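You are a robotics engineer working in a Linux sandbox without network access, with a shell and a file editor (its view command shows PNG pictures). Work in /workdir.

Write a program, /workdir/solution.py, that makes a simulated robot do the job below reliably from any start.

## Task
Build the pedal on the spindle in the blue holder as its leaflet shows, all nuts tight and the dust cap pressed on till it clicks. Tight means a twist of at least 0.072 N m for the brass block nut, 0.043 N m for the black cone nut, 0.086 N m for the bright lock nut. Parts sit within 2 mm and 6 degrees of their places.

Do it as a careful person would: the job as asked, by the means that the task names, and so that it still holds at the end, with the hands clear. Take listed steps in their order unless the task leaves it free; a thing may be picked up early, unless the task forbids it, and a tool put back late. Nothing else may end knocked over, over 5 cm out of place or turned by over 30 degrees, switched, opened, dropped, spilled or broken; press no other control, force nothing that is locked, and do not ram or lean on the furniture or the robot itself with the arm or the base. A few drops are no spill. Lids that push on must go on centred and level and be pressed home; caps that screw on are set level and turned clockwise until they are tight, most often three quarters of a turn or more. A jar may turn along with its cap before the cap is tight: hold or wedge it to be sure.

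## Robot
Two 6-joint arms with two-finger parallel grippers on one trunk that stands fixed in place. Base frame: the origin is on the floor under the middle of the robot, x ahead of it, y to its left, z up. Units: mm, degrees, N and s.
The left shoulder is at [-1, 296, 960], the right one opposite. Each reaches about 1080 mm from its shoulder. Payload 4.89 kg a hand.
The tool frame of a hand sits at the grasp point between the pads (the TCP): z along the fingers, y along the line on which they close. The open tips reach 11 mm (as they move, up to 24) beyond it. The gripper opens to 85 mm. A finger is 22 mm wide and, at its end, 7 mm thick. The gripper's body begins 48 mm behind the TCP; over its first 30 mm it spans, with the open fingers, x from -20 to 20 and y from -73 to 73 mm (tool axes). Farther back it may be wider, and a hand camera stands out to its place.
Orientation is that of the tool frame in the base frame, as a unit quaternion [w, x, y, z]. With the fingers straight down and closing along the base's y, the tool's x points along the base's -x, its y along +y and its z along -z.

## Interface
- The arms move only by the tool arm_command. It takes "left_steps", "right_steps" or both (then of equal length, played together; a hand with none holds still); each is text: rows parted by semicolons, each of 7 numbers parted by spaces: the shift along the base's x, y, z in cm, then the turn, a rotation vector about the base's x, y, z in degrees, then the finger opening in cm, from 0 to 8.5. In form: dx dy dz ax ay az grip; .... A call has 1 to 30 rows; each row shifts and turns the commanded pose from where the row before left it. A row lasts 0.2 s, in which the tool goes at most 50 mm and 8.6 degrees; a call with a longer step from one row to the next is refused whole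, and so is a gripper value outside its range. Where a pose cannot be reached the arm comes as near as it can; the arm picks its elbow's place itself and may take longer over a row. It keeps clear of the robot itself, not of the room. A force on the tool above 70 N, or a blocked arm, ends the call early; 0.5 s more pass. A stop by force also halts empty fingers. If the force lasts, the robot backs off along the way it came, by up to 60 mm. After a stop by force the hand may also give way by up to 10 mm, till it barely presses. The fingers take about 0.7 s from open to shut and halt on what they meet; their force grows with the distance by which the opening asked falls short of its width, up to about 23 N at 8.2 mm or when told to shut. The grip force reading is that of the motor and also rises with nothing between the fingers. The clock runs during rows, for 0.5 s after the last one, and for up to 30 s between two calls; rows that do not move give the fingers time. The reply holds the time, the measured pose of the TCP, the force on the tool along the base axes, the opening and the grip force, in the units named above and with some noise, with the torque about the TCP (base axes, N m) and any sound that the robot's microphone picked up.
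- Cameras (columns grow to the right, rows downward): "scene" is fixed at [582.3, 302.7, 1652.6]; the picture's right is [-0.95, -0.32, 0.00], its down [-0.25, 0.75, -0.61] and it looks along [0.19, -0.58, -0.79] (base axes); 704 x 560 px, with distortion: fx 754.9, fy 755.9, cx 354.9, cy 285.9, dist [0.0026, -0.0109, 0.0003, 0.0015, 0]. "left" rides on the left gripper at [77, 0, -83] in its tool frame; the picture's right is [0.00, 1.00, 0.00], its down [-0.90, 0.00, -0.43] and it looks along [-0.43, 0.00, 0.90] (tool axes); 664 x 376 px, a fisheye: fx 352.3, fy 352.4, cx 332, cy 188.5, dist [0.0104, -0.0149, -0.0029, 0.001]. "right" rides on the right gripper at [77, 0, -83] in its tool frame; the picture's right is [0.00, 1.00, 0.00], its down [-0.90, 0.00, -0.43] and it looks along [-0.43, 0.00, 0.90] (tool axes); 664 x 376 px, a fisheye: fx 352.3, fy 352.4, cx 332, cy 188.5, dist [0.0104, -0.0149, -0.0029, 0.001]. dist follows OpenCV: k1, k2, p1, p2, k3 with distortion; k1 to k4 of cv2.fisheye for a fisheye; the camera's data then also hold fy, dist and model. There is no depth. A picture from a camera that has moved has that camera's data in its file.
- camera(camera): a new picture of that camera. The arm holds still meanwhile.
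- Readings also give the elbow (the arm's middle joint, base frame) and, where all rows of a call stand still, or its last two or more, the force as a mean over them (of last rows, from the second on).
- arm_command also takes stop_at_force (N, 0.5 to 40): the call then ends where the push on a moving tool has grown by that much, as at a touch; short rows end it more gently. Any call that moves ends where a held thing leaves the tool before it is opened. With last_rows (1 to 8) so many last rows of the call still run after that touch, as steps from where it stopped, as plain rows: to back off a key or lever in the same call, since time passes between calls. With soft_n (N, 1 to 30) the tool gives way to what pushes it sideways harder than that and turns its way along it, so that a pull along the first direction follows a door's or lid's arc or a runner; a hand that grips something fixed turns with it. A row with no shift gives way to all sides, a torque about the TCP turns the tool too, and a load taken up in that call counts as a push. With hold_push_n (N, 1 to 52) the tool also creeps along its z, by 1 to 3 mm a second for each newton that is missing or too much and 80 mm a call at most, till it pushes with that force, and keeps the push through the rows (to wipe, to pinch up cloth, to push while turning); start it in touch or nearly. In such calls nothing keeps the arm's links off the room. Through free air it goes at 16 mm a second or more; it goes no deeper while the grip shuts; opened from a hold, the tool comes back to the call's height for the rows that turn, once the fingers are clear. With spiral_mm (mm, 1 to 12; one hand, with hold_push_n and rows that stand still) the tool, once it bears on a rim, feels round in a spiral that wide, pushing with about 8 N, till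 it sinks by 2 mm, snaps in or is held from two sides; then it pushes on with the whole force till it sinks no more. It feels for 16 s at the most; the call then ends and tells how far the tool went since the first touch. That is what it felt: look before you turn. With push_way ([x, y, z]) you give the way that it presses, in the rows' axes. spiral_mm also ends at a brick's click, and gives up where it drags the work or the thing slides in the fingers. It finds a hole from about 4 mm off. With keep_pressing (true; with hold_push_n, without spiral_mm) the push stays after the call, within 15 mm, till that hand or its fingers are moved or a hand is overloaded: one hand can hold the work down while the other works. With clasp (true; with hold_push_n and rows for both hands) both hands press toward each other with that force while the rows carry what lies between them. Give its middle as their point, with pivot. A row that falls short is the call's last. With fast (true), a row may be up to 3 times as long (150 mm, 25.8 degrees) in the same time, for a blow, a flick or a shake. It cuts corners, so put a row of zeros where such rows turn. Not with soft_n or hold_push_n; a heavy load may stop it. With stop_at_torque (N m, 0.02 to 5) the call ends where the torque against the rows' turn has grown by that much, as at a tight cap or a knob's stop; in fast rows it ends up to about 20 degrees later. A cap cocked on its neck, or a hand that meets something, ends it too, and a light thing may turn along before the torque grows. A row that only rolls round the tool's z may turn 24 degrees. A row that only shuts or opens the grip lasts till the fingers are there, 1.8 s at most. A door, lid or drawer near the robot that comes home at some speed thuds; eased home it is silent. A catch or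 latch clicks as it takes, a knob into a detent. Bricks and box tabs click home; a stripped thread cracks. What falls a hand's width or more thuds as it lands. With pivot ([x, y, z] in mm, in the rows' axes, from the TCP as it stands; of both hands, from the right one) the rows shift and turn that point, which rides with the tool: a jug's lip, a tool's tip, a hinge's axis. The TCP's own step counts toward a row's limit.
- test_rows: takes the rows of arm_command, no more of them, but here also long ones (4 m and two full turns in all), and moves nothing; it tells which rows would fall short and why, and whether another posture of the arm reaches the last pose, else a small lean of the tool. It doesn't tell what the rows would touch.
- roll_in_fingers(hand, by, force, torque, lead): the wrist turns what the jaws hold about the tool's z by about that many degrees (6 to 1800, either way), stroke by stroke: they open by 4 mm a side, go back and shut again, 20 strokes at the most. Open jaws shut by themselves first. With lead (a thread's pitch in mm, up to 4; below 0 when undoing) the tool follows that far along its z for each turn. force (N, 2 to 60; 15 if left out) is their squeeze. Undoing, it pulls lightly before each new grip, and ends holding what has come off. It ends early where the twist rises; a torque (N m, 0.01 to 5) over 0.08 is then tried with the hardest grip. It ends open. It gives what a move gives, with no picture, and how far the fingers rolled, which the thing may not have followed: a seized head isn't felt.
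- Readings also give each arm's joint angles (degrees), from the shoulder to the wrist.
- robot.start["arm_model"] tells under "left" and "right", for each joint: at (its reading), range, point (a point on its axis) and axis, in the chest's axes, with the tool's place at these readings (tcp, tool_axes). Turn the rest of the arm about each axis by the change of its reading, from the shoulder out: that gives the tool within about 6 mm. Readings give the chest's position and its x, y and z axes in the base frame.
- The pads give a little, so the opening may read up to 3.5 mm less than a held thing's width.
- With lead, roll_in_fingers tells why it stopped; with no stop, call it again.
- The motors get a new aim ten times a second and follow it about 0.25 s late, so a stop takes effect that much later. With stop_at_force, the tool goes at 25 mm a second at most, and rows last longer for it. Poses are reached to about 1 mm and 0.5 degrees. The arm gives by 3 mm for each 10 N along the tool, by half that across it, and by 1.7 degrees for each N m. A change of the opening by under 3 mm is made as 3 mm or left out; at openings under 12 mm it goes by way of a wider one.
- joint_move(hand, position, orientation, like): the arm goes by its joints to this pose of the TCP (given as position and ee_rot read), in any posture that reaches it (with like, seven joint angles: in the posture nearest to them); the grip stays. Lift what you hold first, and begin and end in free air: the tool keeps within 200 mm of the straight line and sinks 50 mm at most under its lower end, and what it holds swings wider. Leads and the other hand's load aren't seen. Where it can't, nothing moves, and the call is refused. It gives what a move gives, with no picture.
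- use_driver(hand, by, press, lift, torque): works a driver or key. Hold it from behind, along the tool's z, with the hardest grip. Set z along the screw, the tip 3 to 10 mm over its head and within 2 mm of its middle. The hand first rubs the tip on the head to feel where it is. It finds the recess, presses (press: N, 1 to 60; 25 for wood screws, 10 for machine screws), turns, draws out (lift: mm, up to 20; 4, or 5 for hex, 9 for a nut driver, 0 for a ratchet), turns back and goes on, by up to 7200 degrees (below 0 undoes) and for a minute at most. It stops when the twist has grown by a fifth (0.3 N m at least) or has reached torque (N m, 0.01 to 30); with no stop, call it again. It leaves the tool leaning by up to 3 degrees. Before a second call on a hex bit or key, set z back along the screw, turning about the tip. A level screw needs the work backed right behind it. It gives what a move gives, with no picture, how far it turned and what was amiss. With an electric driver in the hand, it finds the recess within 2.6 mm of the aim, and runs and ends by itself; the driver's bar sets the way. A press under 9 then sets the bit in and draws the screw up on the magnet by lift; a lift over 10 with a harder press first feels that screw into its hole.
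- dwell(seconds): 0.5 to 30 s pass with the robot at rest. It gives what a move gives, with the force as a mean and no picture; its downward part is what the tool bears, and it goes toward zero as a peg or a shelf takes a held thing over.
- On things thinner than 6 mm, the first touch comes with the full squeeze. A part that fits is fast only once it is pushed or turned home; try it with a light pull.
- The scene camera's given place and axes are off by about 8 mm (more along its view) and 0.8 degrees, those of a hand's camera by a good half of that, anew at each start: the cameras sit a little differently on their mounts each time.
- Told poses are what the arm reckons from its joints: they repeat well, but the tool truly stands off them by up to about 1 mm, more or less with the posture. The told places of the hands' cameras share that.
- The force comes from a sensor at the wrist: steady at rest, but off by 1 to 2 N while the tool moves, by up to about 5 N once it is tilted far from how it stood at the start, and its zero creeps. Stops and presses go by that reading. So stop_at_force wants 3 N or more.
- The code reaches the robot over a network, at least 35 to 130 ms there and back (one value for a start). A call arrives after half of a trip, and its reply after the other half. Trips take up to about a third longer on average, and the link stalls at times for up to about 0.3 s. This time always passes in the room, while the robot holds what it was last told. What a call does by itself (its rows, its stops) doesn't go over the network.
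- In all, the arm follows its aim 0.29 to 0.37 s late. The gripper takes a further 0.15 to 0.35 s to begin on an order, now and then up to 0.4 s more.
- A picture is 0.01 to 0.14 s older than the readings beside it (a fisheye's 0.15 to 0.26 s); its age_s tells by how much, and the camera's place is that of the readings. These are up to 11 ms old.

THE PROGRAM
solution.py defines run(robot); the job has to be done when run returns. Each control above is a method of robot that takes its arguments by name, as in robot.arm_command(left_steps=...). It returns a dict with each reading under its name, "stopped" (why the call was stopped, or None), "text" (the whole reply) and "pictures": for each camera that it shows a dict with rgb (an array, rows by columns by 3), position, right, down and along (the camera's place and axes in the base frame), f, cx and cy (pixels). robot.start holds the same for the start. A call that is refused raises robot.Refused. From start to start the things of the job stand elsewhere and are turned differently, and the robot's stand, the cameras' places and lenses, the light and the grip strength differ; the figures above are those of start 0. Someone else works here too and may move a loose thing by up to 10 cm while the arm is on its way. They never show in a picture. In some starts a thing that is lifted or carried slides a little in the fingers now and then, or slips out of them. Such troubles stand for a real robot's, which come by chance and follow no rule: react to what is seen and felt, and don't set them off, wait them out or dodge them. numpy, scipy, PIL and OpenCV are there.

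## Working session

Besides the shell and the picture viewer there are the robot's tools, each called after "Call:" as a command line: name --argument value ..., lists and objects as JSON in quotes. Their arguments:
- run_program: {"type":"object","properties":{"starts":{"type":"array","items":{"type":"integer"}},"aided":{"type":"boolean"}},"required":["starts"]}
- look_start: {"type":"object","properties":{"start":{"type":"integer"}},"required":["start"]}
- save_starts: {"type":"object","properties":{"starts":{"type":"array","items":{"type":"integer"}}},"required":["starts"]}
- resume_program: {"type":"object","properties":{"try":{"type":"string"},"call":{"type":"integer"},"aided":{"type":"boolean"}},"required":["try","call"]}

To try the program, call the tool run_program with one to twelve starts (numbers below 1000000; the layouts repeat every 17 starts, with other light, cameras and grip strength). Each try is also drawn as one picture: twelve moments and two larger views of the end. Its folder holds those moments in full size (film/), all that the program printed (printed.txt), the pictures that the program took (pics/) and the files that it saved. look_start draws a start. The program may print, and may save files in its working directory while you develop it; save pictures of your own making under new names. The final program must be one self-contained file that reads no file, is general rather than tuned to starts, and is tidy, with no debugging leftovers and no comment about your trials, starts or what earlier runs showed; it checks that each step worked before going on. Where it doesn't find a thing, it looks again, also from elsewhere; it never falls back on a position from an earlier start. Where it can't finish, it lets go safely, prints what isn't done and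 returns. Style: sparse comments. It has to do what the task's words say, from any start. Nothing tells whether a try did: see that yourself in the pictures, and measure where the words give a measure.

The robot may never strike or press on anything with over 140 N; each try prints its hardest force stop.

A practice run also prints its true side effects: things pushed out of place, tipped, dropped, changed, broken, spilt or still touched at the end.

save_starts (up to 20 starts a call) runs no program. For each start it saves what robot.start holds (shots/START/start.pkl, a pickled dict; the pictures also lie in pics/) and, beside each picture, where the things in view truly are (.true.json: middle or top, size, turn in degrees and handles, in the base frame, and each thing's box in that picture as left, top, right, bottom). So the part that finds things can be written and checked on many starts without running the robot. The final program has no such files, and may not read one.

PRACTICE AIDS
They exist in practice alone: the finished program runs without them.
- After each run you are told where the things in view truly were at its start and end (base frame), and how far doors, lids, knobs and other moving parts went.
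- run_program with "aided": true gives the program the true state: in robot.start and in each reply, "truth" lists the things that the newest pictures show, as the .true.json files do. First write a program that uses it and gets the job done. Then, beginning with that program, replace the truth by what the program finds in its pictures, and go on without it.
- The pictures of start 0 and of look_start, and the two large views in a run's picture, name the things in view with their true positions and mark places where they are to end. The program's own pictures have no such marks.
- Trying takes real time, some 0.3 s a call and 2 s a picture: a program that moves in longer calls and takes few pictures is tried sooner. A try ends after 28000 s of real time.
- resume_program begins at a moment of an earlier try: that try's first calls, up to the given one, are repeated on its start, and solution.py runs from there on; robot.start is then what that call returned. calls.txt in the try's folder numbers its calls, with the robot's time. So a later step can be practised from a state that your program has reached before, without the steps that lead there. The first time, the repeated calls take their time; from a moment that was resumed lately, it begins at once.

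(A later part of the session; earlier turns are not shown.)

```bash
cd /workdir; ls dev; wc -l dev/p*_*.py
```

```text
base.py
cache
dbg.py
dv.py
ex1.py
ex2.py
ex3.py
ex4.py
ex5.py
ex6.py
mk.py
mont.py
old
p0_head.py
p1_arm.py
p2_cam.py
p3_shapes.py
p4_kit.py
p5_scene.py
p6_loose.py
p7_world.py
p90_look.py
p91_hand.py
p92_job.py
t3.py
t_cal.py
t_cal2.py
t_col.py
t_fing.py
t_geo.py
t_geo2.py
t_hull.py
t_kin.py
t_leaf.py
t_loose.py
t_map.py
t_plan.py
t_scene.py
t_tip.py
t_tip2.py
t_wall.py
t_why.py
x1.py
x2.py
x3.py
x4.py
  106 dev/p0_head.py
  127 dev/p1_arm.py
  132 dev/p2_cam.py
  262 dev/p3_shapes.py
   56 dev/p4_kit.py
  102 dev/p5_scene.py
  179 dev/p6_loose.py
   86 dev/p7_world.py
  251 dev/p90_look.py
  245 dev/p91_hand.py
  358 dev/p92_job.py
 1904 total
```

```bash
cd /workdir/dev; cat p0_head.py p1_arm.py p2_cam.py
```

```text
"""Builds the rubber-block pedal on the spindle in the blue holder, with the right arm and its hand camera."""
import functools
import itertools

import cv2
import numpy as np
from scipy import ndimage
from scipy.optimize import least_squares
from scipy.spatial import ConvexHull, cKDTree
from scipy.spatial.transform import Rotation as Rot

X, Y, Z = np.eye(3)
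DOWN = np.diag([-1.0, 1.0, -1.0])


class Failed(Exception):
    """Something went wrong that may go right at another attempt."""


class Slipped(Failed):
    """The held part has left the fingers."""


class Hopeless(Exception):
    """The job cannot be finished."""


# ---------------------------------------------------------------- geometry

def unit(v):
    v = np.asarray(v, float)
    return v / (np.linalg.norm(v, axis=-1, keepdims=True) + 1e-12)


def norm(v):
    return np.linalg.norm(v, axis=-1)


def turn(degrees):
    return Rot.from_rotvec(np.asarray(degrees, float), degrees=True).as_matrix()


def turn_of(R):
    return Rot.from_matrix(R).as_rotvec(degrees=True)


def rz(degrees):
    return turn(Z * degrees)


def wrap(angle, period=360.0):
    return (angle + period / 2) % period - period / 2


def bearing(v):
    return np.degrees(np.arctan2(v[..., 1], v[..., 0]))


def angle_between(a, b):
    return np.degrees(np.arccos(np.clip(np.sum(unit(a) * unit(b), -1), -1, 1)))


def swing(a, b):
    """The shortest rotation that takes direction a to direction b."""
    axis = np.cross(a, b)
    if norm(axis) < 1e-9:
        axis = np.cross(a, X if abs(a[0]) < 0.9 else Y)
    return turn(unit(axis) * angle_between(a, b))


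def pose(p=(0, 0, 0), R=np.eye(3)):
    T = np.eye(4)
    T[:3, :3], T[:3, 3] = R, p
    return T


def inv(T):
    return pose(-T[:3, :3].T @ T[:3, 3], T[:3, :3].T)


def place(T, P):
    return np.asarray(P, float) @ T[:3, :3].T + T[:3, 3]


def shifted(T, d):
    return pose(T[:3, 3] + d, T[:3, :3])


def hand_rot(yaw=0.0, pitch=0.0):
    """Fingers down, the camera looking toward yaw; pitch tips the fingers that way."""
    return rz(yaw) @ turn(-Y * pitch) @ DOWN


def grid(*axes):
    return np.stack(np.meshgrid(*axes, indexing='ij'), -1)


def sample(image, uv):
    """Bilinear values of an image at pixel places of any shape; zero outside."""
    flat = np.asarray(uv, np.float32).reshape(-1, 2)
    width = min(max(len(flat), 1), 4096)
    padded = np.concatenate([flat, np.zeros((-len(flat) % width if len(flat) else 1, 2), np.float32)])
    out = cv2.remap(image, padded.reshape(-1, width, 2), None, cv2.INTER_LINEAR)
    return out.reshape((-1,) + image.shape[2:])[:len(flat)].reshape(np.shape(uv)[:-1] + image.shape[2:])


# ---------------------------------------------------------------- the arm

class Kinematics:
    """Closed-form joint angles and link places of a six-joint arm, elbow up."""

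    def __init__(self, start, side):
        model = start['arm_model'][side]
        chest = pose(start['chest position'], np.array(start['chest axes']).T)
        base, shoulder, _, elbow, wrist1, wrist2, wrist3 = place(chest, model['point'])
        across = unit(chest[:3, :3] @ model['axis'][1])
        flat = lambda v: norm(v - across * (v @ across))
        self.base = np.array([base[0], base[1], shoulder[2]])
        self.upper, self.fore = flat(elbow - shoulder), flat(wrist1 - elbow)
        self.offset = (wrist2 - base) @ across
        self.fore_offset = (wrist1 - base) @ across
        self.link = np.array(model['axis'][5]) @ (wrist2 - wrist3)
        self.hand = norm(place(chest, model['tcp']) - wrist3) + 100.0
        self.range = np.array(model['range'], float)[[0, 1, 3, 4, 5, 6]]

    def solve(self, T):
        """For tool poses (..., 4, 4): joint angles, spare reach, and the elbow and wrist places."""
        x, z = T[..., :3, 0], T[..., :3, 2]
        centre = T[..., :3, 3] - self.hand * z
        d = centre - self.base
        q1 = np.arctan2(d[..., 1], d[..., 0]) - np.arcsin(np.clip(self.offset / norm(d[..., :2]), -1, 1))
        ahead = np.stack([np.cos(q1), np.sin(q1), 0 * q1], -1)
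        across = np.cross(Z, ahead)
        back = unit(np.cross(across, z))
        wrist2 = centre + self.link * back
        r, h = np.sum((wrist2 - self.base) * ahead, -1), (wrist2 - self.base)[..., 2]
        span = np.hypot(r, h)
        bend = np.arccos(np.clip((span ** 2 - self.upper ** 2 - self.fore ** 2) / (2 * self.upper * self.fore), -1, 1))
        lean = np.arctan2(r, h) - np.arctan2(self.fore * np.sin(bend), self.upper + self.fore * np.cos(bend))
        pitch = np.arctan2(-back[..., 2], -np.sum(back * ahead, -1))
        q5 = np.arccos(np.clip(np.sum(across * z, -1), -1, 1))
        q6 = np.arctan2(np.sum(np.cross(back, x) * z, -1), np.sum(back * x, -1))
        joints = np.degrees(np.stack([q1, lean, bend, lean + bend + pitch, q5, q6], -1))
        side = self.base + self.fore_offset * across
        elbow = side + self.upper * (np.sin(lean)[..., None] * ahead + np.cos(lean)[..., None] * Z)
        wrist1 = side + r[..., None] * ahead + h[..., None] * Z
        return joints, self.upper + self.fore - span, (elbow, wrist1, wrist2, centre, across)

    def reaches(self, T):
        joints, spare, _ = self.solve(T)
        inside = (joints > self.range[:, 0] + 6) & (joints < self.range[:, 1] - 10)
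        return (spare > 8) & inside.all(-1) & (abs(joints[..., 4] - 90) < 70)

    def path(self, A, B, step=35.0, step_turn=7.0):
        """Poses from A to B on a straight line, turning the way round that the last joint allows."""
        leans, yaws = [], []
        for T in (A, B):
            lean = swing(-Z, T[:3, 2])
            joints = self.solve(T)[0]
            guess = joints[0] - joints[5]
            leans.append(turn_of(lean))
            yaws.append(guess + wrap(bearing(-(lean.T @ T[:3, 0])) - guess))
        angle = np.hypot(norm(leans[1] - leans[0]), yaws[1] - yaws[0]) * 1.1
        count = int(max(1, np.ceil(norm(B[:3, 3] - A[:3, 3]) / step), np.ceil(angle / step_turn)))
        s = np.linspace(0, 1, count + 1)[:, None]
        out = np.tile(np.eye(4), (count + 1, 1, 1))
        out[:, :3, 3] = A[:3, 3] * (1 - s) + B[:3, 3] * s
        out[:, :3, :3] = turn(leans[0] * (1 - s) + leans[1] * s) @ turn(Z * (yaws[0] * (1 - s) + yaws[1] * s)) @ DOWN
        return out


class Arm:
    def __init__(self, robot, side):
        self.robot, self.side = robot, side
        self.kin, self.clicked = Kinematics(robot.start, side), False
        self.take(robot.start)
        self.grip = min(self.width, 85.0)

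    def take(self, reply):
        s = self.side
        w, x, y, z = reply[s + '_ee_rot']
        self.T = pose(reply[s + '_position'], Rot.from_quat([x, y, z, w]).as_matrix())
        self.width = reply[s + '_gripper_width']
        self.force = np.array(reply.get(s + '_mean force', reply[s + '_wrist_force']), float)
        self.moment = np.array(reply[s + '_moment'], float)
        self.joints = reply[s + '_joint angles']
        heard = ' '.join(line for line in reply['text'].splitlines() if line.startswith('heard'))
        self.clicked |= 'snap' in heard or 'click' in heard
        return reply.get('stopped')

    @property
    def p(self):
        return self.T[:3, 3].copy()

    def rows(self, shifts, turns=None, grip=None, **options):
        """Plays rows of shifts (mm) and turns (degrees); returns why it stopped, or None."""
        if grip is not None:
            self.grip = float(np.clip(grip, 0, 85))
        shifts = np.reshape(shifts, (-1, 3))
        turns = np.zeros_like(shifts) if turns is None else np.reshape(turns, (-1, 3))
        table = np.column_stack([shifts / 10, turns, np.full(len(shifts), self.grip / 10)])
        for first in range(0, len(table), 30):
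            text = '; '.join(' '.join('%.4f' % v for v in row) for row in table[first:first + 30])
            stopped = self.take(self.robot.arm_command(**{self.side + '_steps': text}, **options))
            if stopped:
                return stopped
        return None

    def follow(self, poses, **options):
        turns = turn_of(poses[1:, :3, :3] @ poses[:-1, :3, :3].transpose(0, 2, 1))
        return self.rows(np.diff(poses[:, :3, 3], axis=0), turns, **options)

    def line(self, T, step=35.0, **options):
        return self.follow(self.kin.path(self.T, T, step), **options)

    def shift(self, d, step=35.0, **options):
        count = max(1, int(np.ceil(norm(d) / step)))
        return self.rows(np.tile(np.asarray(d) / count, (count, 1)), **options)

    def spin(self, degrees, step=23.5, **options):
        """Turns the upright hand about itself, anticlockwise as seen from above."""
        count = max(1, int(np.ceil(abs(degrees) / step)))
        return self.rows(np.zeros((count, 3)), np.tile(Z * degrees / count, (count, 1)), **options)

    def fingers(self, opening):
        if abs(opening - self.grip) > 0.1:
            self.rows(np.zeros(3), grip=opening)

    def feel(self):
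        self.rows(np.zeros((2, 3)))
        return self.force


# ---------------------------------------------------------------- the hand camera

def pad_tip(opening):
    """How far the fingertips reach beyond the tool point at an opening."""
    return np.sqrt(57.1 ** 2 - (opening / 2 - 6.3) ** 2) - 33.25


class View:
    """One picture of the fisheye hand camera."""

    def __init__(self, picture, opening):
        u, _, vt = np.linalg.svd(np.array([picture['right'], picture['down'], picture['along']], float).T)
        self.told = pose(picture['position'], u @ vt)
        self.T = self.told
        self.rgb, self.opening = np.asarray(picture['rgb']), opening
        self.f = np.float32([picture['f'], picture.get('fy', picture['f'])])
        self.middle = np.float32([picture['cx'], picture['cy']])
        self.k = np.float32(picture['dist'])
        self.tool = None
        self.free = np.ones(self.rgb.shape[:2], np.float32)
        soft = cv2.GaussianBlur(self.rgb.astype(np.float32), (0, 0), 0.6)
        level = 32 * (cv2.GaussianBlur(soft, (0, 0), 4) + 25)
        self.gx, self.gy = cv2.Scharr(soft, -1, 1, 0) / level, cv2.Scharr(soft, -1, 0, 1) / level
        red, green, blue = np.log(soft + 8).transpose(2, 0, 1)
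        self.colour = np.dstack([(red + green + blue) / 3, red - blue, green - (red + blue) / 2])

    @property
    def eye(self):
        return self.T[:3, 3]

    def bend(self, t):
        t2, k = t * t, self.k
        return 1 + t2 * (k[0] + t2 * (k[1] + t2 * (k[2] + t2 * k[3])))

    def local_px(self, q):
        r = np.sqrt(q[..., 0] ** 2 + q[..., 1] ** 2) + 1e-9
        t = np.minimum(np.arctan2(r, q[..., 2]), 1.4)
        return q[..., :2] * (t * self.bend(t) / r)[..., None] * self.f + self.middle

    def px(self, P):
        P = np.asarray(P)
        T = self.T.astype(np.float32) if P.dtype == np.float32 else self.T
        return self.local_px((P - T[:3, 3]) @ T[:3, :3])

    def local_ray(self, uv):
        a = (np.asarray(uv, float) - self.middle) / self.f
        t = d = norm(a) + 1e-12
        for _ in range(5):
            t = d / self.bend(t)
        return np.concatenate([a * (np.sin(t) / d)[..., None], np.cos(t)[..., None]], -1)

    def ray(self, uv):
        return self.local_ray(uv) @ self.T[:3, :3].T

    def at_height(self, uv, z):
        d = self.ray(uv)
        return self.eye + d * ((z - self.eye[2]) / d[..., 2])[..., None]

    def mount(self, told_mount, true_mount):
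        """Places the camera by its calibrated mount and masks the fingers."""
        self.tool = self.told @ inv(told_mount)
        self.T = self.tool @ true_mount
        self.free = np.zeros(self.rgb.shape[:2], np.float32)
        self.free[2:-2, 2:-2] = 1
        half, tip = self.opening / 2, pad_tip(self.opening)
        for side in (-1, 1):
            for x, ys, zs in ((11.5, (half - 0.3, half + 7.5), (tip - 38, tip + 0.5)),
                              (9, (half + 6, half + 13), (tip - 45, tip - 4)),
                              (21, (half - 1, half + 34), (tip - 70, tip - 39))):
                corners = grid(np.linspace(-x, x, 3), side * np.array(ys), np.linspace(*zs, 4)).reshape(-1, 3)
                outline = cv2.convexHull(np.round(self.px(place(self.tool, corners))).astype(np.int32))
                cv2.fillConvexPoly(self.free, outline, 0)
        self.free = cv2.erode(self.free, np.ones((3, 3), np.uint8))
        return self


def seen(views, P):
    """Brightness, warmth and greenness at places P in each view; NaN where a view doesn't show them."""
    found = []
    for view in views:
        uv = view.px(P)
        found.append(np.where(sample(view.free, uv)[..., None] > 0.9, sample(view.colour, uv), np.float32('nan')))
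    return np.array(found)


def mosaic(views, P):
    """The median of what the views show at places P."""
    stack = np.sort(seen(views, P), 0)
    count = np.isfinite(stack).sum(0, keepdims=True)
    return np.take_along_axis(stack, np.maximum(count - 1, 0) // 2, 0)[0]


def matched_rays(views):
    """Rays to features that pairs of nearby views share: first views, second views and both rays."""
    sift, matcher = cv2.SIFT_create(900, contrastThreshold=0.025), cv2.BFMatcher()
    features = []
    for v in views:
        mask = cv2.erode(v.free, np.ones((21, 21), np.uint8)).astype(np.uint8)
        points, descriptors = sift.detectAndCompute(cv2.cvtColor(v.rgb, cv2.COLOR_RGB2GRAY), mask)
        features.append((v.local_ray(np.reshape([p.pt for p in points], (-1, 2)) - 0.25), descriptors))
    found = []
    for i, j in itertools.combinations(range(len(views)), 2):
        if min(len(features[i][0]), len(features[j][0])) > 10 and 40 < norm(views[i].eye - views[j].eye) < 260:
            good = [a for a, b in matcher.knnMatch(features[i][1], features[j][1], 2) if a.distance < 0.7 * b.distance]
            for m in sorted(good, key=lambda m: m.distance)[:60]:
                found.append((i, j, features[i][0][m.queryIdx], features[j][0][m.trainIdx]))
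    return [np.array(column) for column in zip(*found)]


def epipolar_errors(cameras, matches):
    i, j, a, b = matches
    a, b = np.einsum('nij,nj->ni', cameras[i, :3, :3], a), np.einsum('nij,nj->ni', cameras[j, :3, :3], b)
    baseline = unit(cameras[j, :3, 3] - cameras[i, :3, 3])
    across = np.hypot(norm(np.cross(a, baseline)), norm(np.cross(b, baseline)))
    return 350 * np.sum(np.cross(a, b) * baseline, -1) / across


def calibrate(views, told):
    """The camera's true place on the hand, from features seen in several views."""
    matches, tools = matched_rays(views), np.array([v.tool for v in views])
    if len(matches) < 4 or len(matches[0]) < 100:
        raise Failed('the pictures have too few features to calibrate the camera')
    mount = lambda x: pose(told[:3, 3] + x[:3], turn(x[3:]) @ told[:3, :3])
    x = np.zeros(6)
    for limit, scale in ((20, 2), (3, 0.4)):
        keep = abs(epipolar_errors(tools @ mount(x), matches)) < limit
        good = [column[keep] for column in matches]
        x = least_squares(lambda x: np.r_[epipolar_errors(tools @ mount(x), good), x[:3] / 5, x[3:] / 0.5], x,
                          loss='cauchy', f_scale=scale).x
    return mount(x)
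```

```bash
cd /workdir/dev; cat p3_shapes.py p4_kit.py p5_scene.py
```

```text
# ---------------------------------------------------------------- shapes

def polygon_distance(q, corners):
    """Signed distance of points (..., 2) from a polygon, negative inside."""
    x, y = q[..., 0], q[..., 1]
    nearest, inside = np.full(x.shape, 1e12), np.zeros(x.shape, bool)
    for (ax, ay), (bx, by) in zip(corners, np.roll(corners, -1, 0)):
        ex, ey, dx, dy = bx - ax, by - ay, x - ax, y - ay
        t = np.clip((dx * ex + dy * ey) / (ex * ex + ey * ey), 0, 1)
        nearest = np.minimum(nearest, (dx - t * ex) ** 2 + (dy - t * ey) ** 2)
        if ey:
            inside ^= ((ay > y) != (by > y)) & (dx < dy * ex / ey)
    return np.where(inside, -1, 1) * np.sqrt(nearest)


def extruded(flat, height):
    return np.minimum(np.maximum(flat, height), 0) + np.hypot(np.maximum(flat, 0), np.maximum(height, 0))


def segment(a, b, spacing):
    """Points along a straight edge, each with its direction."""
    a, b = np.asarray(a, float), np.asarray(b, float)
    count = max(1, int(round(norm(b - a) / spacing)))
    s = (np.arange(count)[:, None] + 0.5) / count
    return np.hstack([a + s * (b - a), np.tile(unit(b - a), (count, 1))])


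def circle(radius, z, spacing, at=(0, 0)):
    count = max(12, int(2 * np.pi * radius / spacing))
    t = np.arange(count) * 2 * np.pi / count
    return np.column_stack([at[0] + radius * np.cos(t), at[1] + radius * np.sin(t), z + 0 * t, -np.sin(t), np.cos(t), 0 * t])


class Lathe:
    """A solid turned about an upright axis, from its closed (radius, height) profile."""

    def __init__(self, profile, at=(0, 0)):
        self.profile, self.at = np.array(profile, float), np.array(at, float)
        self.section = self.profile - (self.profile[:, :1] == 0) * [20, 0]
        radius, heights = self.profile[:, 0].max(), self.profile[:, 1]
        self.bounds = np.array([[*(self.at - radius), heights.min()], [*(self.at + radius), heights.max()]])

    def distance(self, P):
        return polygon_distance(np.stack([norm(P[..., :2] - self.at), P[..., 2]], -1), self.section)

    def edges(self, eye, spacing):
        out = [circle(r, z, spacing, self.at) for r, z in self.profile if r > 0]
        offset = eye[:2] - self.at
        for (r0, z0), (r1, z1) in zip(self.profile, np.roll(self.profile, -1, 0)):
            if r0 > 0 and z1 - z0 > 1.2:
                grazing = (r0 + (r1 - r0) * (eye[2] - z0) / (z1 - z0)) / (norm(offset) + 1e-6)
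                if abs(grazing) < 0.9:
                    for t in np.radians(bearing(offset)) + np.array([-1, 1]) * np.arccos(grazing):
                        way = np.array([np.cos(t), np.sin(t)])
                        out.append(segment([*(self.at + r0 * way), z0], [*(self.at + r1 * way), z1], spacing))
        return np.vstack(out)


class Prism:
    """An upright solid from its outline, with round holes (x, y, radius)."""

    def __init__(self, outline, z0, z1, holes=()):
        self.outline, self.z0, self.z1, self.holes = np.array(outline, float), z0, z1, holes
        self.bounds = np.array([[*self.outline.min(0), z0], [*self.outline.max(0), z1]])
        self.known = {}

    def distance(self, P):
        flat = polygon_distance(P, self.outline)
        for x, y, radius in self.holes:
            flat = np.maximum(flat, radius - np.hypot(P[..., 0] - x, P[..., 1] - y))
        return extruded(flat, np.maximum(self.z0 - P[..., 2], P[..., 2] - self.z1))

    def edges(self, eye, spacing):
        if spacing not in self.known:
            after, before = np.roll(self.outline, -1, 0), np.roll(self.outline, 1, 0)
            out = []
            for z in (self.z0, self.z1):
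                out += [segment([*a, z], [*b, z], spacing) for a, b in zip(self.outline, after)]
                out += [circle(radius, z, spacing, (x, y)) for x, y, radius in self.holes]
            sharp = angle_between(after - self.outline, self.outline - before) > 40
            out += [segment([*a, self.z0], [*a, self.z1], spacing) for a in self.outline[sharp]]
            self.known[spacing] = np.vstack(out)
        return self.known[spacing]


class Loft:
    """A convex solid through level outlines (corners, height) with equally many corners."""

    def __init__(self, *levels):
        self.rings = np.array([np.column_stack([corners, np.full(len(corners), z)]) for corners, z in levels])
        corners = self.rings.reshape(-1, 3)
        self.planes = np.unique(ConvexHull(corners).equations.round(4), axis=0)
        self.bounds = np.array([corners.min(0), corners.max(0)])
        self.known = {}

    def distance(self, P):
        return (P @ self.planes[:, :3].T + self.planes[:, 3]).max(-1)

    def edges(self, eye, spacing):
        if spacing not in self.known:
            ends = [(self.rings, np.roll(self.rings, -1, 1)), (self.rings[:-1], self.rings[1:])]
            self.known[spacing] = np.vstack([segment(a, b, spacing) for first, second in ends
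                                             for a, b in zip(first.reshape(-1, 3), second.reshape(-1, 3))])
        return self.known[spacing]


class Shape:
    def __init__(self, *solids):
        self.solids = solids
        self.bounds = np.array([np.min([s.bounds[0] for s in solids], 0), np.max([s.bounds[1] for s in solids], 0)])
        self.size = self.bounds[1] - self.bounds[0]
        self.middle = self.bounds.mean(0)

    def __add__(self, other):
        return Shape(*self.solids, *other.solids)

    def distance(self, P, limit=30.0):
        """Signed distance of points from the shape, cut off at limit."""
        out = np.full(P.shape[:-1], limit)
        for solid in self.solids:
            near = ((P > solid.bounds[0] - limit) & (P < solid.bounds[1] + limit)).all(-1)
            if near.any():
                out[near] = np.minimum(out[near], solid.distance(P[near]))
        return out

    def hides(self, P, eye):
        steps = np.r_[0.4, 0.9, 1.5, 2.2, 3, 4, 5.2, 6.5, np.arange(8, min(norm(self.size) + 10, 150), 2.5)]
        return (self.distance(P[:, None] + steps[:, None] * unit(eye - P)[:, None], 0.0) < -0.12).any(1)

    def edges(self, eye, spacing):
        """The edge points seen from eye, and their directions."""
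        found = np.vstack([s.edges(eye, spacing) for s in self.solids])
        found = found[~self.hides(found[:, :3], eye)]
        return found[:, :3], found[:, 3:]

    def skin(self):
        """Points on the surface, a few millimetres apart."""
        found = []
        for solid in self.solids:
            size = solid.bounds[1] - solid.bounds[0]
            step = np.clip(np.sort(size)[1] / 20, 2, 4)
            P = grid(*[np.linspace(a, b, int(np.ceil((b - a) / step)) + 1) for a, b in solid.bounds.T]).reshape(-1, 3)
            P = P[abs(solid.distance(P)) < step / 2]
            slope = np.stack([solid.distance(P + 0.05 * a) - solid.distance(P - 0.05 * a) for a in np.eye(3)], -1)
            found.append(P - unit(slope) * solid.distance(P)[:, None])
        return np.vstack(found)


def rod(radius, z0, z1, at=(0, 0)):
    return Lathe([(0, z0), (radius, z0), (radius, z1), (0, z1)], at)


def tube(inner, outer, z0, z1, at=(0, 0)):
    return Lathe([(inner, z0), (outer, z0), (outer, z1), (inner, z1)], at)


def box(x, y, z0, z1, at=(0, 0)):
    return Prism(np.array([(-1, -1), (1, -1), (1, 1), (-1, 1)]) * [x / 2, y / 2] + at, z0, z1)


def chamfered(x, y, cut):
    quarter = np.array([(x / 2, y / 2 - cut), (x / 2 - cut, y / 2)])
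    return np.vstack([quarter, quarter[::-1] * [-1, 1], -quarter, quarter[::-1] * [1, -1]])


def arc(radius, first, last, count, at=(0, 0)):
    t = np.radians(np.linspace(first, last, count))
    return at + radius * np.column_stack([np.cos(t), np.sin(t)])


def hexagon(flats):
    return arc(flats / np.sqrt(3), 0, 300, 6)


# ---------------------------------------------------------------- fitting shapes to pictures

def edge_profiles(view, uv, normal, offsets):
    """How much of an edge lies across each point's normal, at each offset."""
    places = uv[:, None] + offsets[:, None] * normal[:, None]
    gx, gy = sample(view.gx, places), sample(view.gy, places)
    nx, ny = normal[:, 0, None, None], normal[:, 1, None, None]
    across, along = norm(gx * nx + gy * ny), norm(gx * ny - gy * nx)
    strength = np.maximum(across - 0.8 * along - 0.012, 0)
    peak = across / (ndimage.maximum_filter1d(across, 5, axis=1) + 1e-6)
    return strength / (strength + 0.04) * peak ** 6


def projected(view, P, D):
    """Pixel places of edge points, their normals, and how a shift of a point moves it along its normal."""
    uv = view.px(P)
    slope = np.stack([view.px(P + 0.1 * axis) - uv for axis in np.eye(3)], -1) * 10
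    along = np.einsum('nij,nj->ni', slope, D)
    normal = unit(along)[:, ::-1] * [1, -1]
    return uv, normal, np.einsum('ni,nij->nj', normal, slope)


def evidence(shape, T, views, reach, spacing, others=(), masked=True):
    """Edge profiles of a placed shape in all views, with their response to its shift (mm) and turn (degrees)."""
    offsets = np.arange(-reach, reach + 0.25, 0.5)
    profiles, responses = [np.zeros((0, len(offsets)))], [np.zeros((0, 6))]
    for view in views:
        P, D = shape.edges(place(inv(T), view.eye), spacing)
        P, D = place(T, P), D @ T[:3, :3].T
        uv, normal, shift = projected(view, P, D)
        keep = sample(view.free if masked else np.ones_like(view.free), uv) > 0.9
        for other, at in others:
            keep[keep] = ~other.hides(place(inv(at), P[keep]), place(inv(at), view.eye))
        if keep.any():
            profiles.append(edge_profiles(view, uv[keep], normal[keep], offsets))
            responses.append(np.hstack([shift, np.cross(P - place(T, shape.middle), shift) * np.pi / 180])[keep])
    return np.vstack(profiles), np.vstack(responses)


def climb(profiles, J, starts, widths, prior=1.0):
    """Mean-shift ascent from each start, over ever finer blurs; returns the ends and their scores."""
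    x, rows, middle = np.array(starts, float), np.arange(len(profiles)), (profiles.shape[1] - 1) / 2

    def at(table):
        index = np.clip(middle + 2 * x @ J.T, 0, 2 * middle - 1e-6)
        low = index.astype(int)
        return table[rows, low] + (index - low) * (table[rows, low + 1] - table[rows, low])

    for width in widths:
        density = ndimage.gaussian_filter1d(profiles, 2 * width, axis=1, mode='constant') * width
        slope = ndimage.gaussian_filter1d(profiles, 2 * width, axis=1, mode='constant', order=1) * 2 * width ** 3
        for _ in range(6):
            H = np.einsum('kn,ni,nj->kij', at(density), J, J, optimize=True) + prior * width ** 2 * np.eye(J.shape[1])
            x += 1.4 * np.linalg.solve(H, (at(slope) @ J - prior * width ** 2 * x)[..., None])[..., 0]
    return x, at(ndimage.maximum_filter1d(profiles, 3, axis=1)).mean(1)


def freedom(shifts=(), turns=()):
    """The ways a fit may move, as columns: shift vectors (mm) and turn vectors (degrees) of a likely size."""
    return np.array([[*s, 0, 0, 0] for s in shifts] + [[0, 0, 0, *t] for t in turns], float).T


def upright_freedom(xy, z=0.0, yaw=0.0, lean=0.0):
    return freedom([xy * X, xy * Y] + [z * Z] * bool(z), [yaw * Z] * bool(yaw) + [lean * X, lean * Y] * bool(lean))


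def fit(shape, T, views, ways, spacing=2.0, rounds=2, tries=24, **options):
    """The pose near T whose edges match the pictures best, and a score from 0 to 1."""
    rng, score = np.random.default_rng(0), 0.0
    for number in range(rounds + 1):
        last = number == rounds
        scale = 0.5 ** number
        distance = min(norm(v.eye - T[:3, 3]) for v in views)
        spread = max(norm(ways[:3].T).max(), norm(ways[3:].T).max() * norm(shape.size) / 115) * scale * 350 / distance
        profiles, J = evidence(shape, T, views, 4 if last else int(np.clip(2.5 * spread + 3, 5, 30)), spacing, **options)
        if len(profiles) < 12:
            return T, 0.0
        starts = rng.normal(size=(1 if last else tries, ways.shape[1])) * scale
        starts[0] = 0
        widths = [0.9, 0.6] if last else [w for w in (4, 2.5) if w < spread / 1.5] + [1.5, 0.9]
        ends, scores = climb(profiles, J @ ways, starts, widths)
        best = np.argmax(scores - 0.002 * np.sum(ends ** 2, 1))
        move, score = ways @ ends[best], scores[best]
        T = pose(place(T, shape.middle) + move[:3], turn(move[3:]) @ T[:3, :3]) @ pose(-shape.middle)
    return T, score


# ---------------------------------------------------------------- the kit (each part's z runs up its bore from its underside)

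BOLT = 26.0
_half = np.vstack([arc(10, -90, 90, 9, (BOLT, 0)), arc(14, 45.6, 134.4, 7)])
PLATE_OUTLINE = np.vstack([_half, -_half])
SEAL = Shape(tube(7.5, 11, 0, 4))
CAGE = Shape(tube(4.8, 8.4, 0, 3.6))
CUP_PROFILE = np.array([(8.6, 0), (11, 0), (11, 1.8), (9.4, 1.8), (9.4, 6.1), (5.9, 6.1), (5.9, 11), (4.8, 11), (4.8, 4.6), (8.6, 4.6)])
LOWER_CUP = Shape(Lathe(CUP_PROFILE))
UPPER_CUP = Shape(Lathe(CUP_PROFILE[::-1] * [1, -1] + [0, 11]))
WASHER = Shape(tube(3.9, 8, 0, 2))
BRASS_NUT = Shape(Prism(hexagon(11), 0, 8, [(0, 0, 2.8)]))
CONE_NUT = Shape(Prism(hexagon(13), 0, 9, [(0, 0, 3.8)]))
LOCK_NUT = Shape(Prism(hexagon(12), 0, 6, [(0, 0, 3.7)]))
BARREL = Shape(tube(6.5, 8, 0, 80))
CAP = Shape(Lathe([(11.6, 0), (12.9, 0), (12.9, 17.5), (11.4, 22.7), (0, 24.3), (0, 23), (10.5, 21.5), (11.6, 17.5)]))
PLATE = Shape(Prism(PLATE_OUTLINE, 0, 2.6, [(0, 0, 9.9), (BOLT, 0, 3), (-BOLT, 0, 3)]))
FRAME = Shape(Prism(PLATE_OUTLINE, 2.4, 5, [(0, 0, 9.9)]),
              *[solid for x in (-BOLT, BOLT)
                for solid in (rod(4, 0, 2.4, (x, 0)), box(5.6, 5.6, 5, 80, (x, 0)), rod(2.5, 80, 99.5, (x, 0)))])
BOLT_TIPS = {side: Shape(rod(1.65, 99.4, 99.5, (side * BOLT, 0))) for side in (-1, 1)}
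BOLT_TIPS[0] = BOLT_TIPS[-1] + BOLT_TIPS[1]
BLOCK = Shape(Loft((chamfered(16.8, 18, 2), 0), (chamfered(21, 24.4, 2.8), 6.8),
                   (chamfered(21, 24.4, 2.8), 74.8), (chamfered(16.8, 18, 2), 81.6)))

ROUND = (SEAL, CAGE, LOWER_CUP, UPPER_CUP, WASHER, BARREL, CAP)
NUTS = (BRASS_NUT, CONE_NUT, LOCK_NUT)
TALL = (FRAME, BARREL, BLOCK, CAP)
REVERSIBLE = (SEAL, CAGE, WASHER, BARREL, BLOCK, PLATE) + NUTS

SHOULDER, SPINDLE_TOP = 118.6, 146.0
SPINDLE = Shape(Lathe([(0, 25), (11.4, 25), (11.4, 29.4), (6.9, 29.4), (6.9, 33.2), (4.2, 33.2), (4.2, SHOULDER),
                       (3.5, SHOULDER), (3.5, SPINDLE_TOP - 1), (2.6, SPINDLE_TOP), (0, SPINDLE_TOP)]))
SPINDLE_TIP = Shape(rod(2.6, SPINDLE_TOP - 0.1, SPINDLE_TOP))
HOLDER_BLOCK = Shape(box(94.6, 58.4, 0, 25))
HOLDER = SPINDLE + HOLDER_BLOCK + Shape(*[box(17.8, 34.4, 0, 5, (x, 0)) for x in (-56.2, 56.2)],
                                        *[rod(4.5, 5, 7, (x, 0)) for x in (-57, 57)],
                                        *[rod(2.1, 25, 37, (x, y)) for x in (-28, 28) for y in (-13.2, 13.2)])
BOARD = Shape(box(260, 180, 0, 9))

# Each board's stands, and the parts on them: name, shape and place on the board.
SMALL_BOARD_PARTS = [('dust seal', SEAL, pose([-95, -64, 17])), ('ball cage', CAGE, pose([-95, 1, 17])),
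                     ('ball cage', CAGE, pose([30, 65, 17])), ('lower cup', LOWER_CUP, pose([-32, -64, 17])),
                     ('upper cup', UPPER_CUP, pose([-32, 1, 13])), ('washer', WASHER, pose([30, -65, 17])),
                     ('cone nut', CONE_NUT, pose([30, 0, 17], rz(90))), ('lock nut', LOCK_NUT, pose([95, -55, 17], rz(90)))]
SMALL_BOARD_STANDS = Shape(*[rod(radius, 9, T[2, 3], T[:2, 3])
                             for (_, _, T), radius in zip(SMALL_BOARD_PARTS, (9.5, 7, 7, 10, 5.5, 5.5, 5.5, 5.5))])
LARGE_BOARD_PARTS = [('barrel', BARREL, pose([-44, -61.3, 12])), ('end plate', PLATE, pose([27, 34.7, 18], rz(90))),
                     ('brass nut', BRASS_NUT, pose([-99, 65.7, 17], rz(90))), ('brass nut', BRASS_NUT, pose([-99, 5.7, 17], rz(90)))]
LARGE_BOARD_STANDS = Shape(*[rod(10, 9, 12, (x, -61.3)) for x in (-44, 21, 100)], *[rod(2.6, 12, 28, (x, -61.3)) for x in (21, 100)],
                           *[box(32, 6, 9, 18, (x, y)) for x in (27, 98) for y in (18.3, 51.8)],
                           *[rod(5, 9, 17, (-99, y)) for y in (5.7, 65.7)])
BOARDS = [(SMALL_BOARD_STANDS, SMALL_BOARD_PARTS), (LARGE_BOARD_STANDS, LARGE_BOARD_PARTS)]
LEAFLET_LEAN = 30.0


# ---------------------------------------------------------------- finding the bench

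def level_grid(T, xs, ys, z=0.0):
    return place(T, grid(xs, ys, [z])[:, :, 0])


def find_table_height(views):
    heights = np.arange(600, 900, 6.0)
    spread = []
    for z in heights:
        stack = seen(views, level_grid(pose(), np.arange(450, 900, 8), np.arange(-550, 0, 8), z))[..., 0]
        stack = stack[:, np.isfinite(stack).all(0)]
        stack -= stack.mean(1, keepdims=True)
        spread.append(np.minimum(stack.std(0), 0.15).mean() if stack.shape[1] > 300 else 1)
    return heights[np.argmin(spread)] - 4


def colour_cast(views, table):
    """What to take off the colours so that the table's wood has its usual ones."""
    colour = mosaic(views, level_grid(pose(), np.arange(450, 900, 8), np.arange(-550, 0, 8), table))
    return np.float32([0, np.nanpercentile(colour[..., 1], 60) - 0.33, np.nanpercentile(colour[..., 2], 25) - 0.012])


def find_holder(views, table):
    """Rough places of blue things on the table that have the holder's size, the likeliest first."""
    step = 3.0
    P = level_grid(pose(), np.arange(300, 1150, step), np.arange(-800, 400, step), table + 20)
    warmth = np.nan_to_num(mosaic(views, P)[..., 1], nan=0.1)
    labels, count = ndimage.label(ndimage.binary_opening(ndimage.binary_closing(warmth < -0.08, iterations=2), iterations=2))
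    found = []
    for label in range(1, count + 1):
        blob = labels == label
        if 2500 < blob.sum() * step ** 2 < 13000:
            around = ndimage.binary_dilation(blob, iterations=8) & ~ndimage.binary_dilation(blob, iterations=3)
            centre, (a, b), angle = cv2.minAreaRect(P[blob][:, :2].astype(np.float32))
            misfit = abs(max(a, b) - 125) + 2 * abs(min(a, b) - 62) + 100 * np.mean(warmth[around] < 0.15)
            found.append((misfit, pose([*centre, table], rz(90 + wrap(angle - 90 * (a > b), 180)))))
    return [T for misfit, T in sorted(found, key=lambda item: item[0]) if misfit < 100]


def nearest_views(views, point, count):
    showing = [v for v in views if sample(v.free, v.px(point)) > 0.9]
    return sorted(showing, key=lambda v: norm(v.eye - point))[:count]


def find_boards(views, site):
    """The two boards next to the holder: (stands, parts, pose) of each."""
    step = 3.0
    axis = np.arange(-480, 481, step)
    colour = np.nan_to_num(mosaic(views, level_grid(site, axis, axis, 9)))
    table = np.median(colour[abs(axis + 270) < 60][:, abs(axis) < 200].reshape(-1, 3), 0)
    pale = np.clip((colour[..., 2] - table[2] - 0.012) / 0.025, 0, 1) * (colour[..., 1] > 0.08)
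    peaks, middle = [], (len(axis) - 1) / 2
    for yaw in range(-90, 90, 3):
        turned = cv2.warpAffine(pale, cv2.getRotationMatrix2D((middle, middle), -yaw, 1), pale.shape)
        inner, outer = cv2.blur(turned, (59, 85)), cv2.blur(turned, (67, 93))
        match = inner - (outer * 67 * 93 - inner * 59 * 85) / (67 * 93 - 59 * 85)
        for i, j in np.argwhere((match == ndimage.maximum_filter(match, 41)) & (match > 0.3)):
            peaks.append((match[i, j], site @ pose(R=rz(yaw)) @ pose([axis[i], axis[j], 0])))
    places = []
    for _, T in sorted(peaks, key=lambda peak: -peak[0]):
        if norm(T[:3, 3] - site[:3, 3]) < 380 and all(norm(T[:3, 3] - other[:3, 3]) > 170 for other in places):
            places.append(T)
    options = [T @ pose(R=rz(yaw)) for T in places[:3] for yaw in (0, 180)]
    found = []
    for stands, parts in BOARDS:
        spots = np.array([place(at, shape.middle) for _, shape, at in parts])
        ring = np.column_stack([arc(24, 0, 315, 8), np.zeros(8)])
        patch = np.column_stack([arc(4, 0, 300, 6), np.zeros(6)])
        marks = [np.nan_to_num(abs(mosaic(views, place(T, spots[:, None] + patch))[..., :2]
                                   - np.median(mosaic(views, place(T, spots[:, None] + ring)), 1)[:, None, :2])).sum(-1).mean(1)
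                 for T in options]
        quality = [np.minimum(mark, 0.3).mean() for mark in marks]
        if not options or max(quality) < 0.15:
            return None
        T = options[int(np.argmax(quality))]
        T, score = fit(BOARD, T, nearest_views(views, T[:3, 3], 8), upright_freedom(4, 1, 2), spacing=8)
        found.append((stands, parts, shifted(T, Z * (site[2, 3] - T[2, 3]))))
    return found


def find_wall(views, site, side):
    """How far from the holder the table ends at a green wall on that side (1 left, -1 right), if it does."""
    out = np.arange(100, 600, 2.0)
    colour = np.nan_to_num(mosaic(views, level_grid(site, np.arange(-150, 150, 10), side * out)))
    wood = np.median(colour[..., 1], 0) > 0.15
    green = ndimage.binary_opening(~wood & (np.median(colour[..., 2], 0) > 0.05), iterations=10)
    return out[wood & (out < out[green].min())].max() if green.any() and wood.any() else None


def find_leaflets(views, site):
    """Points on the leaflets that lean behind the holder."""
    ahead, across = np.arange(100, 330, 2.0), np.arange(-400, 600, 5.0)
    colour = np.nan_to_num(mosaic(views, level_grid(site, ahead, across)))
    white = (abs(colour[..., 1] - 0.03) < 0.1) & (colour[..., 0] > np.median(colour[:20, :, 0]) - 0.05) & (colour[..., 2] < 0.04)
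    white = ndimage.binary_opening(white, np.ones((3, 9)))
    foot = ndimage.grey_opening(np.where(white.any(0), ahead[white.argmax(0)], 999), 13)
    feet = np.column_stack([foot, across, 0 * foot])[foot < foot.min() + 45]
    slope = np.arange(0, 330, 5.0)[:, None] * (turn(Y * LEAFLET_LEAN) @ Z)
    return place(site, feet[:, None] + slope).reshape(-1, 3) if white.any() else np.zeros((0, 3))
```

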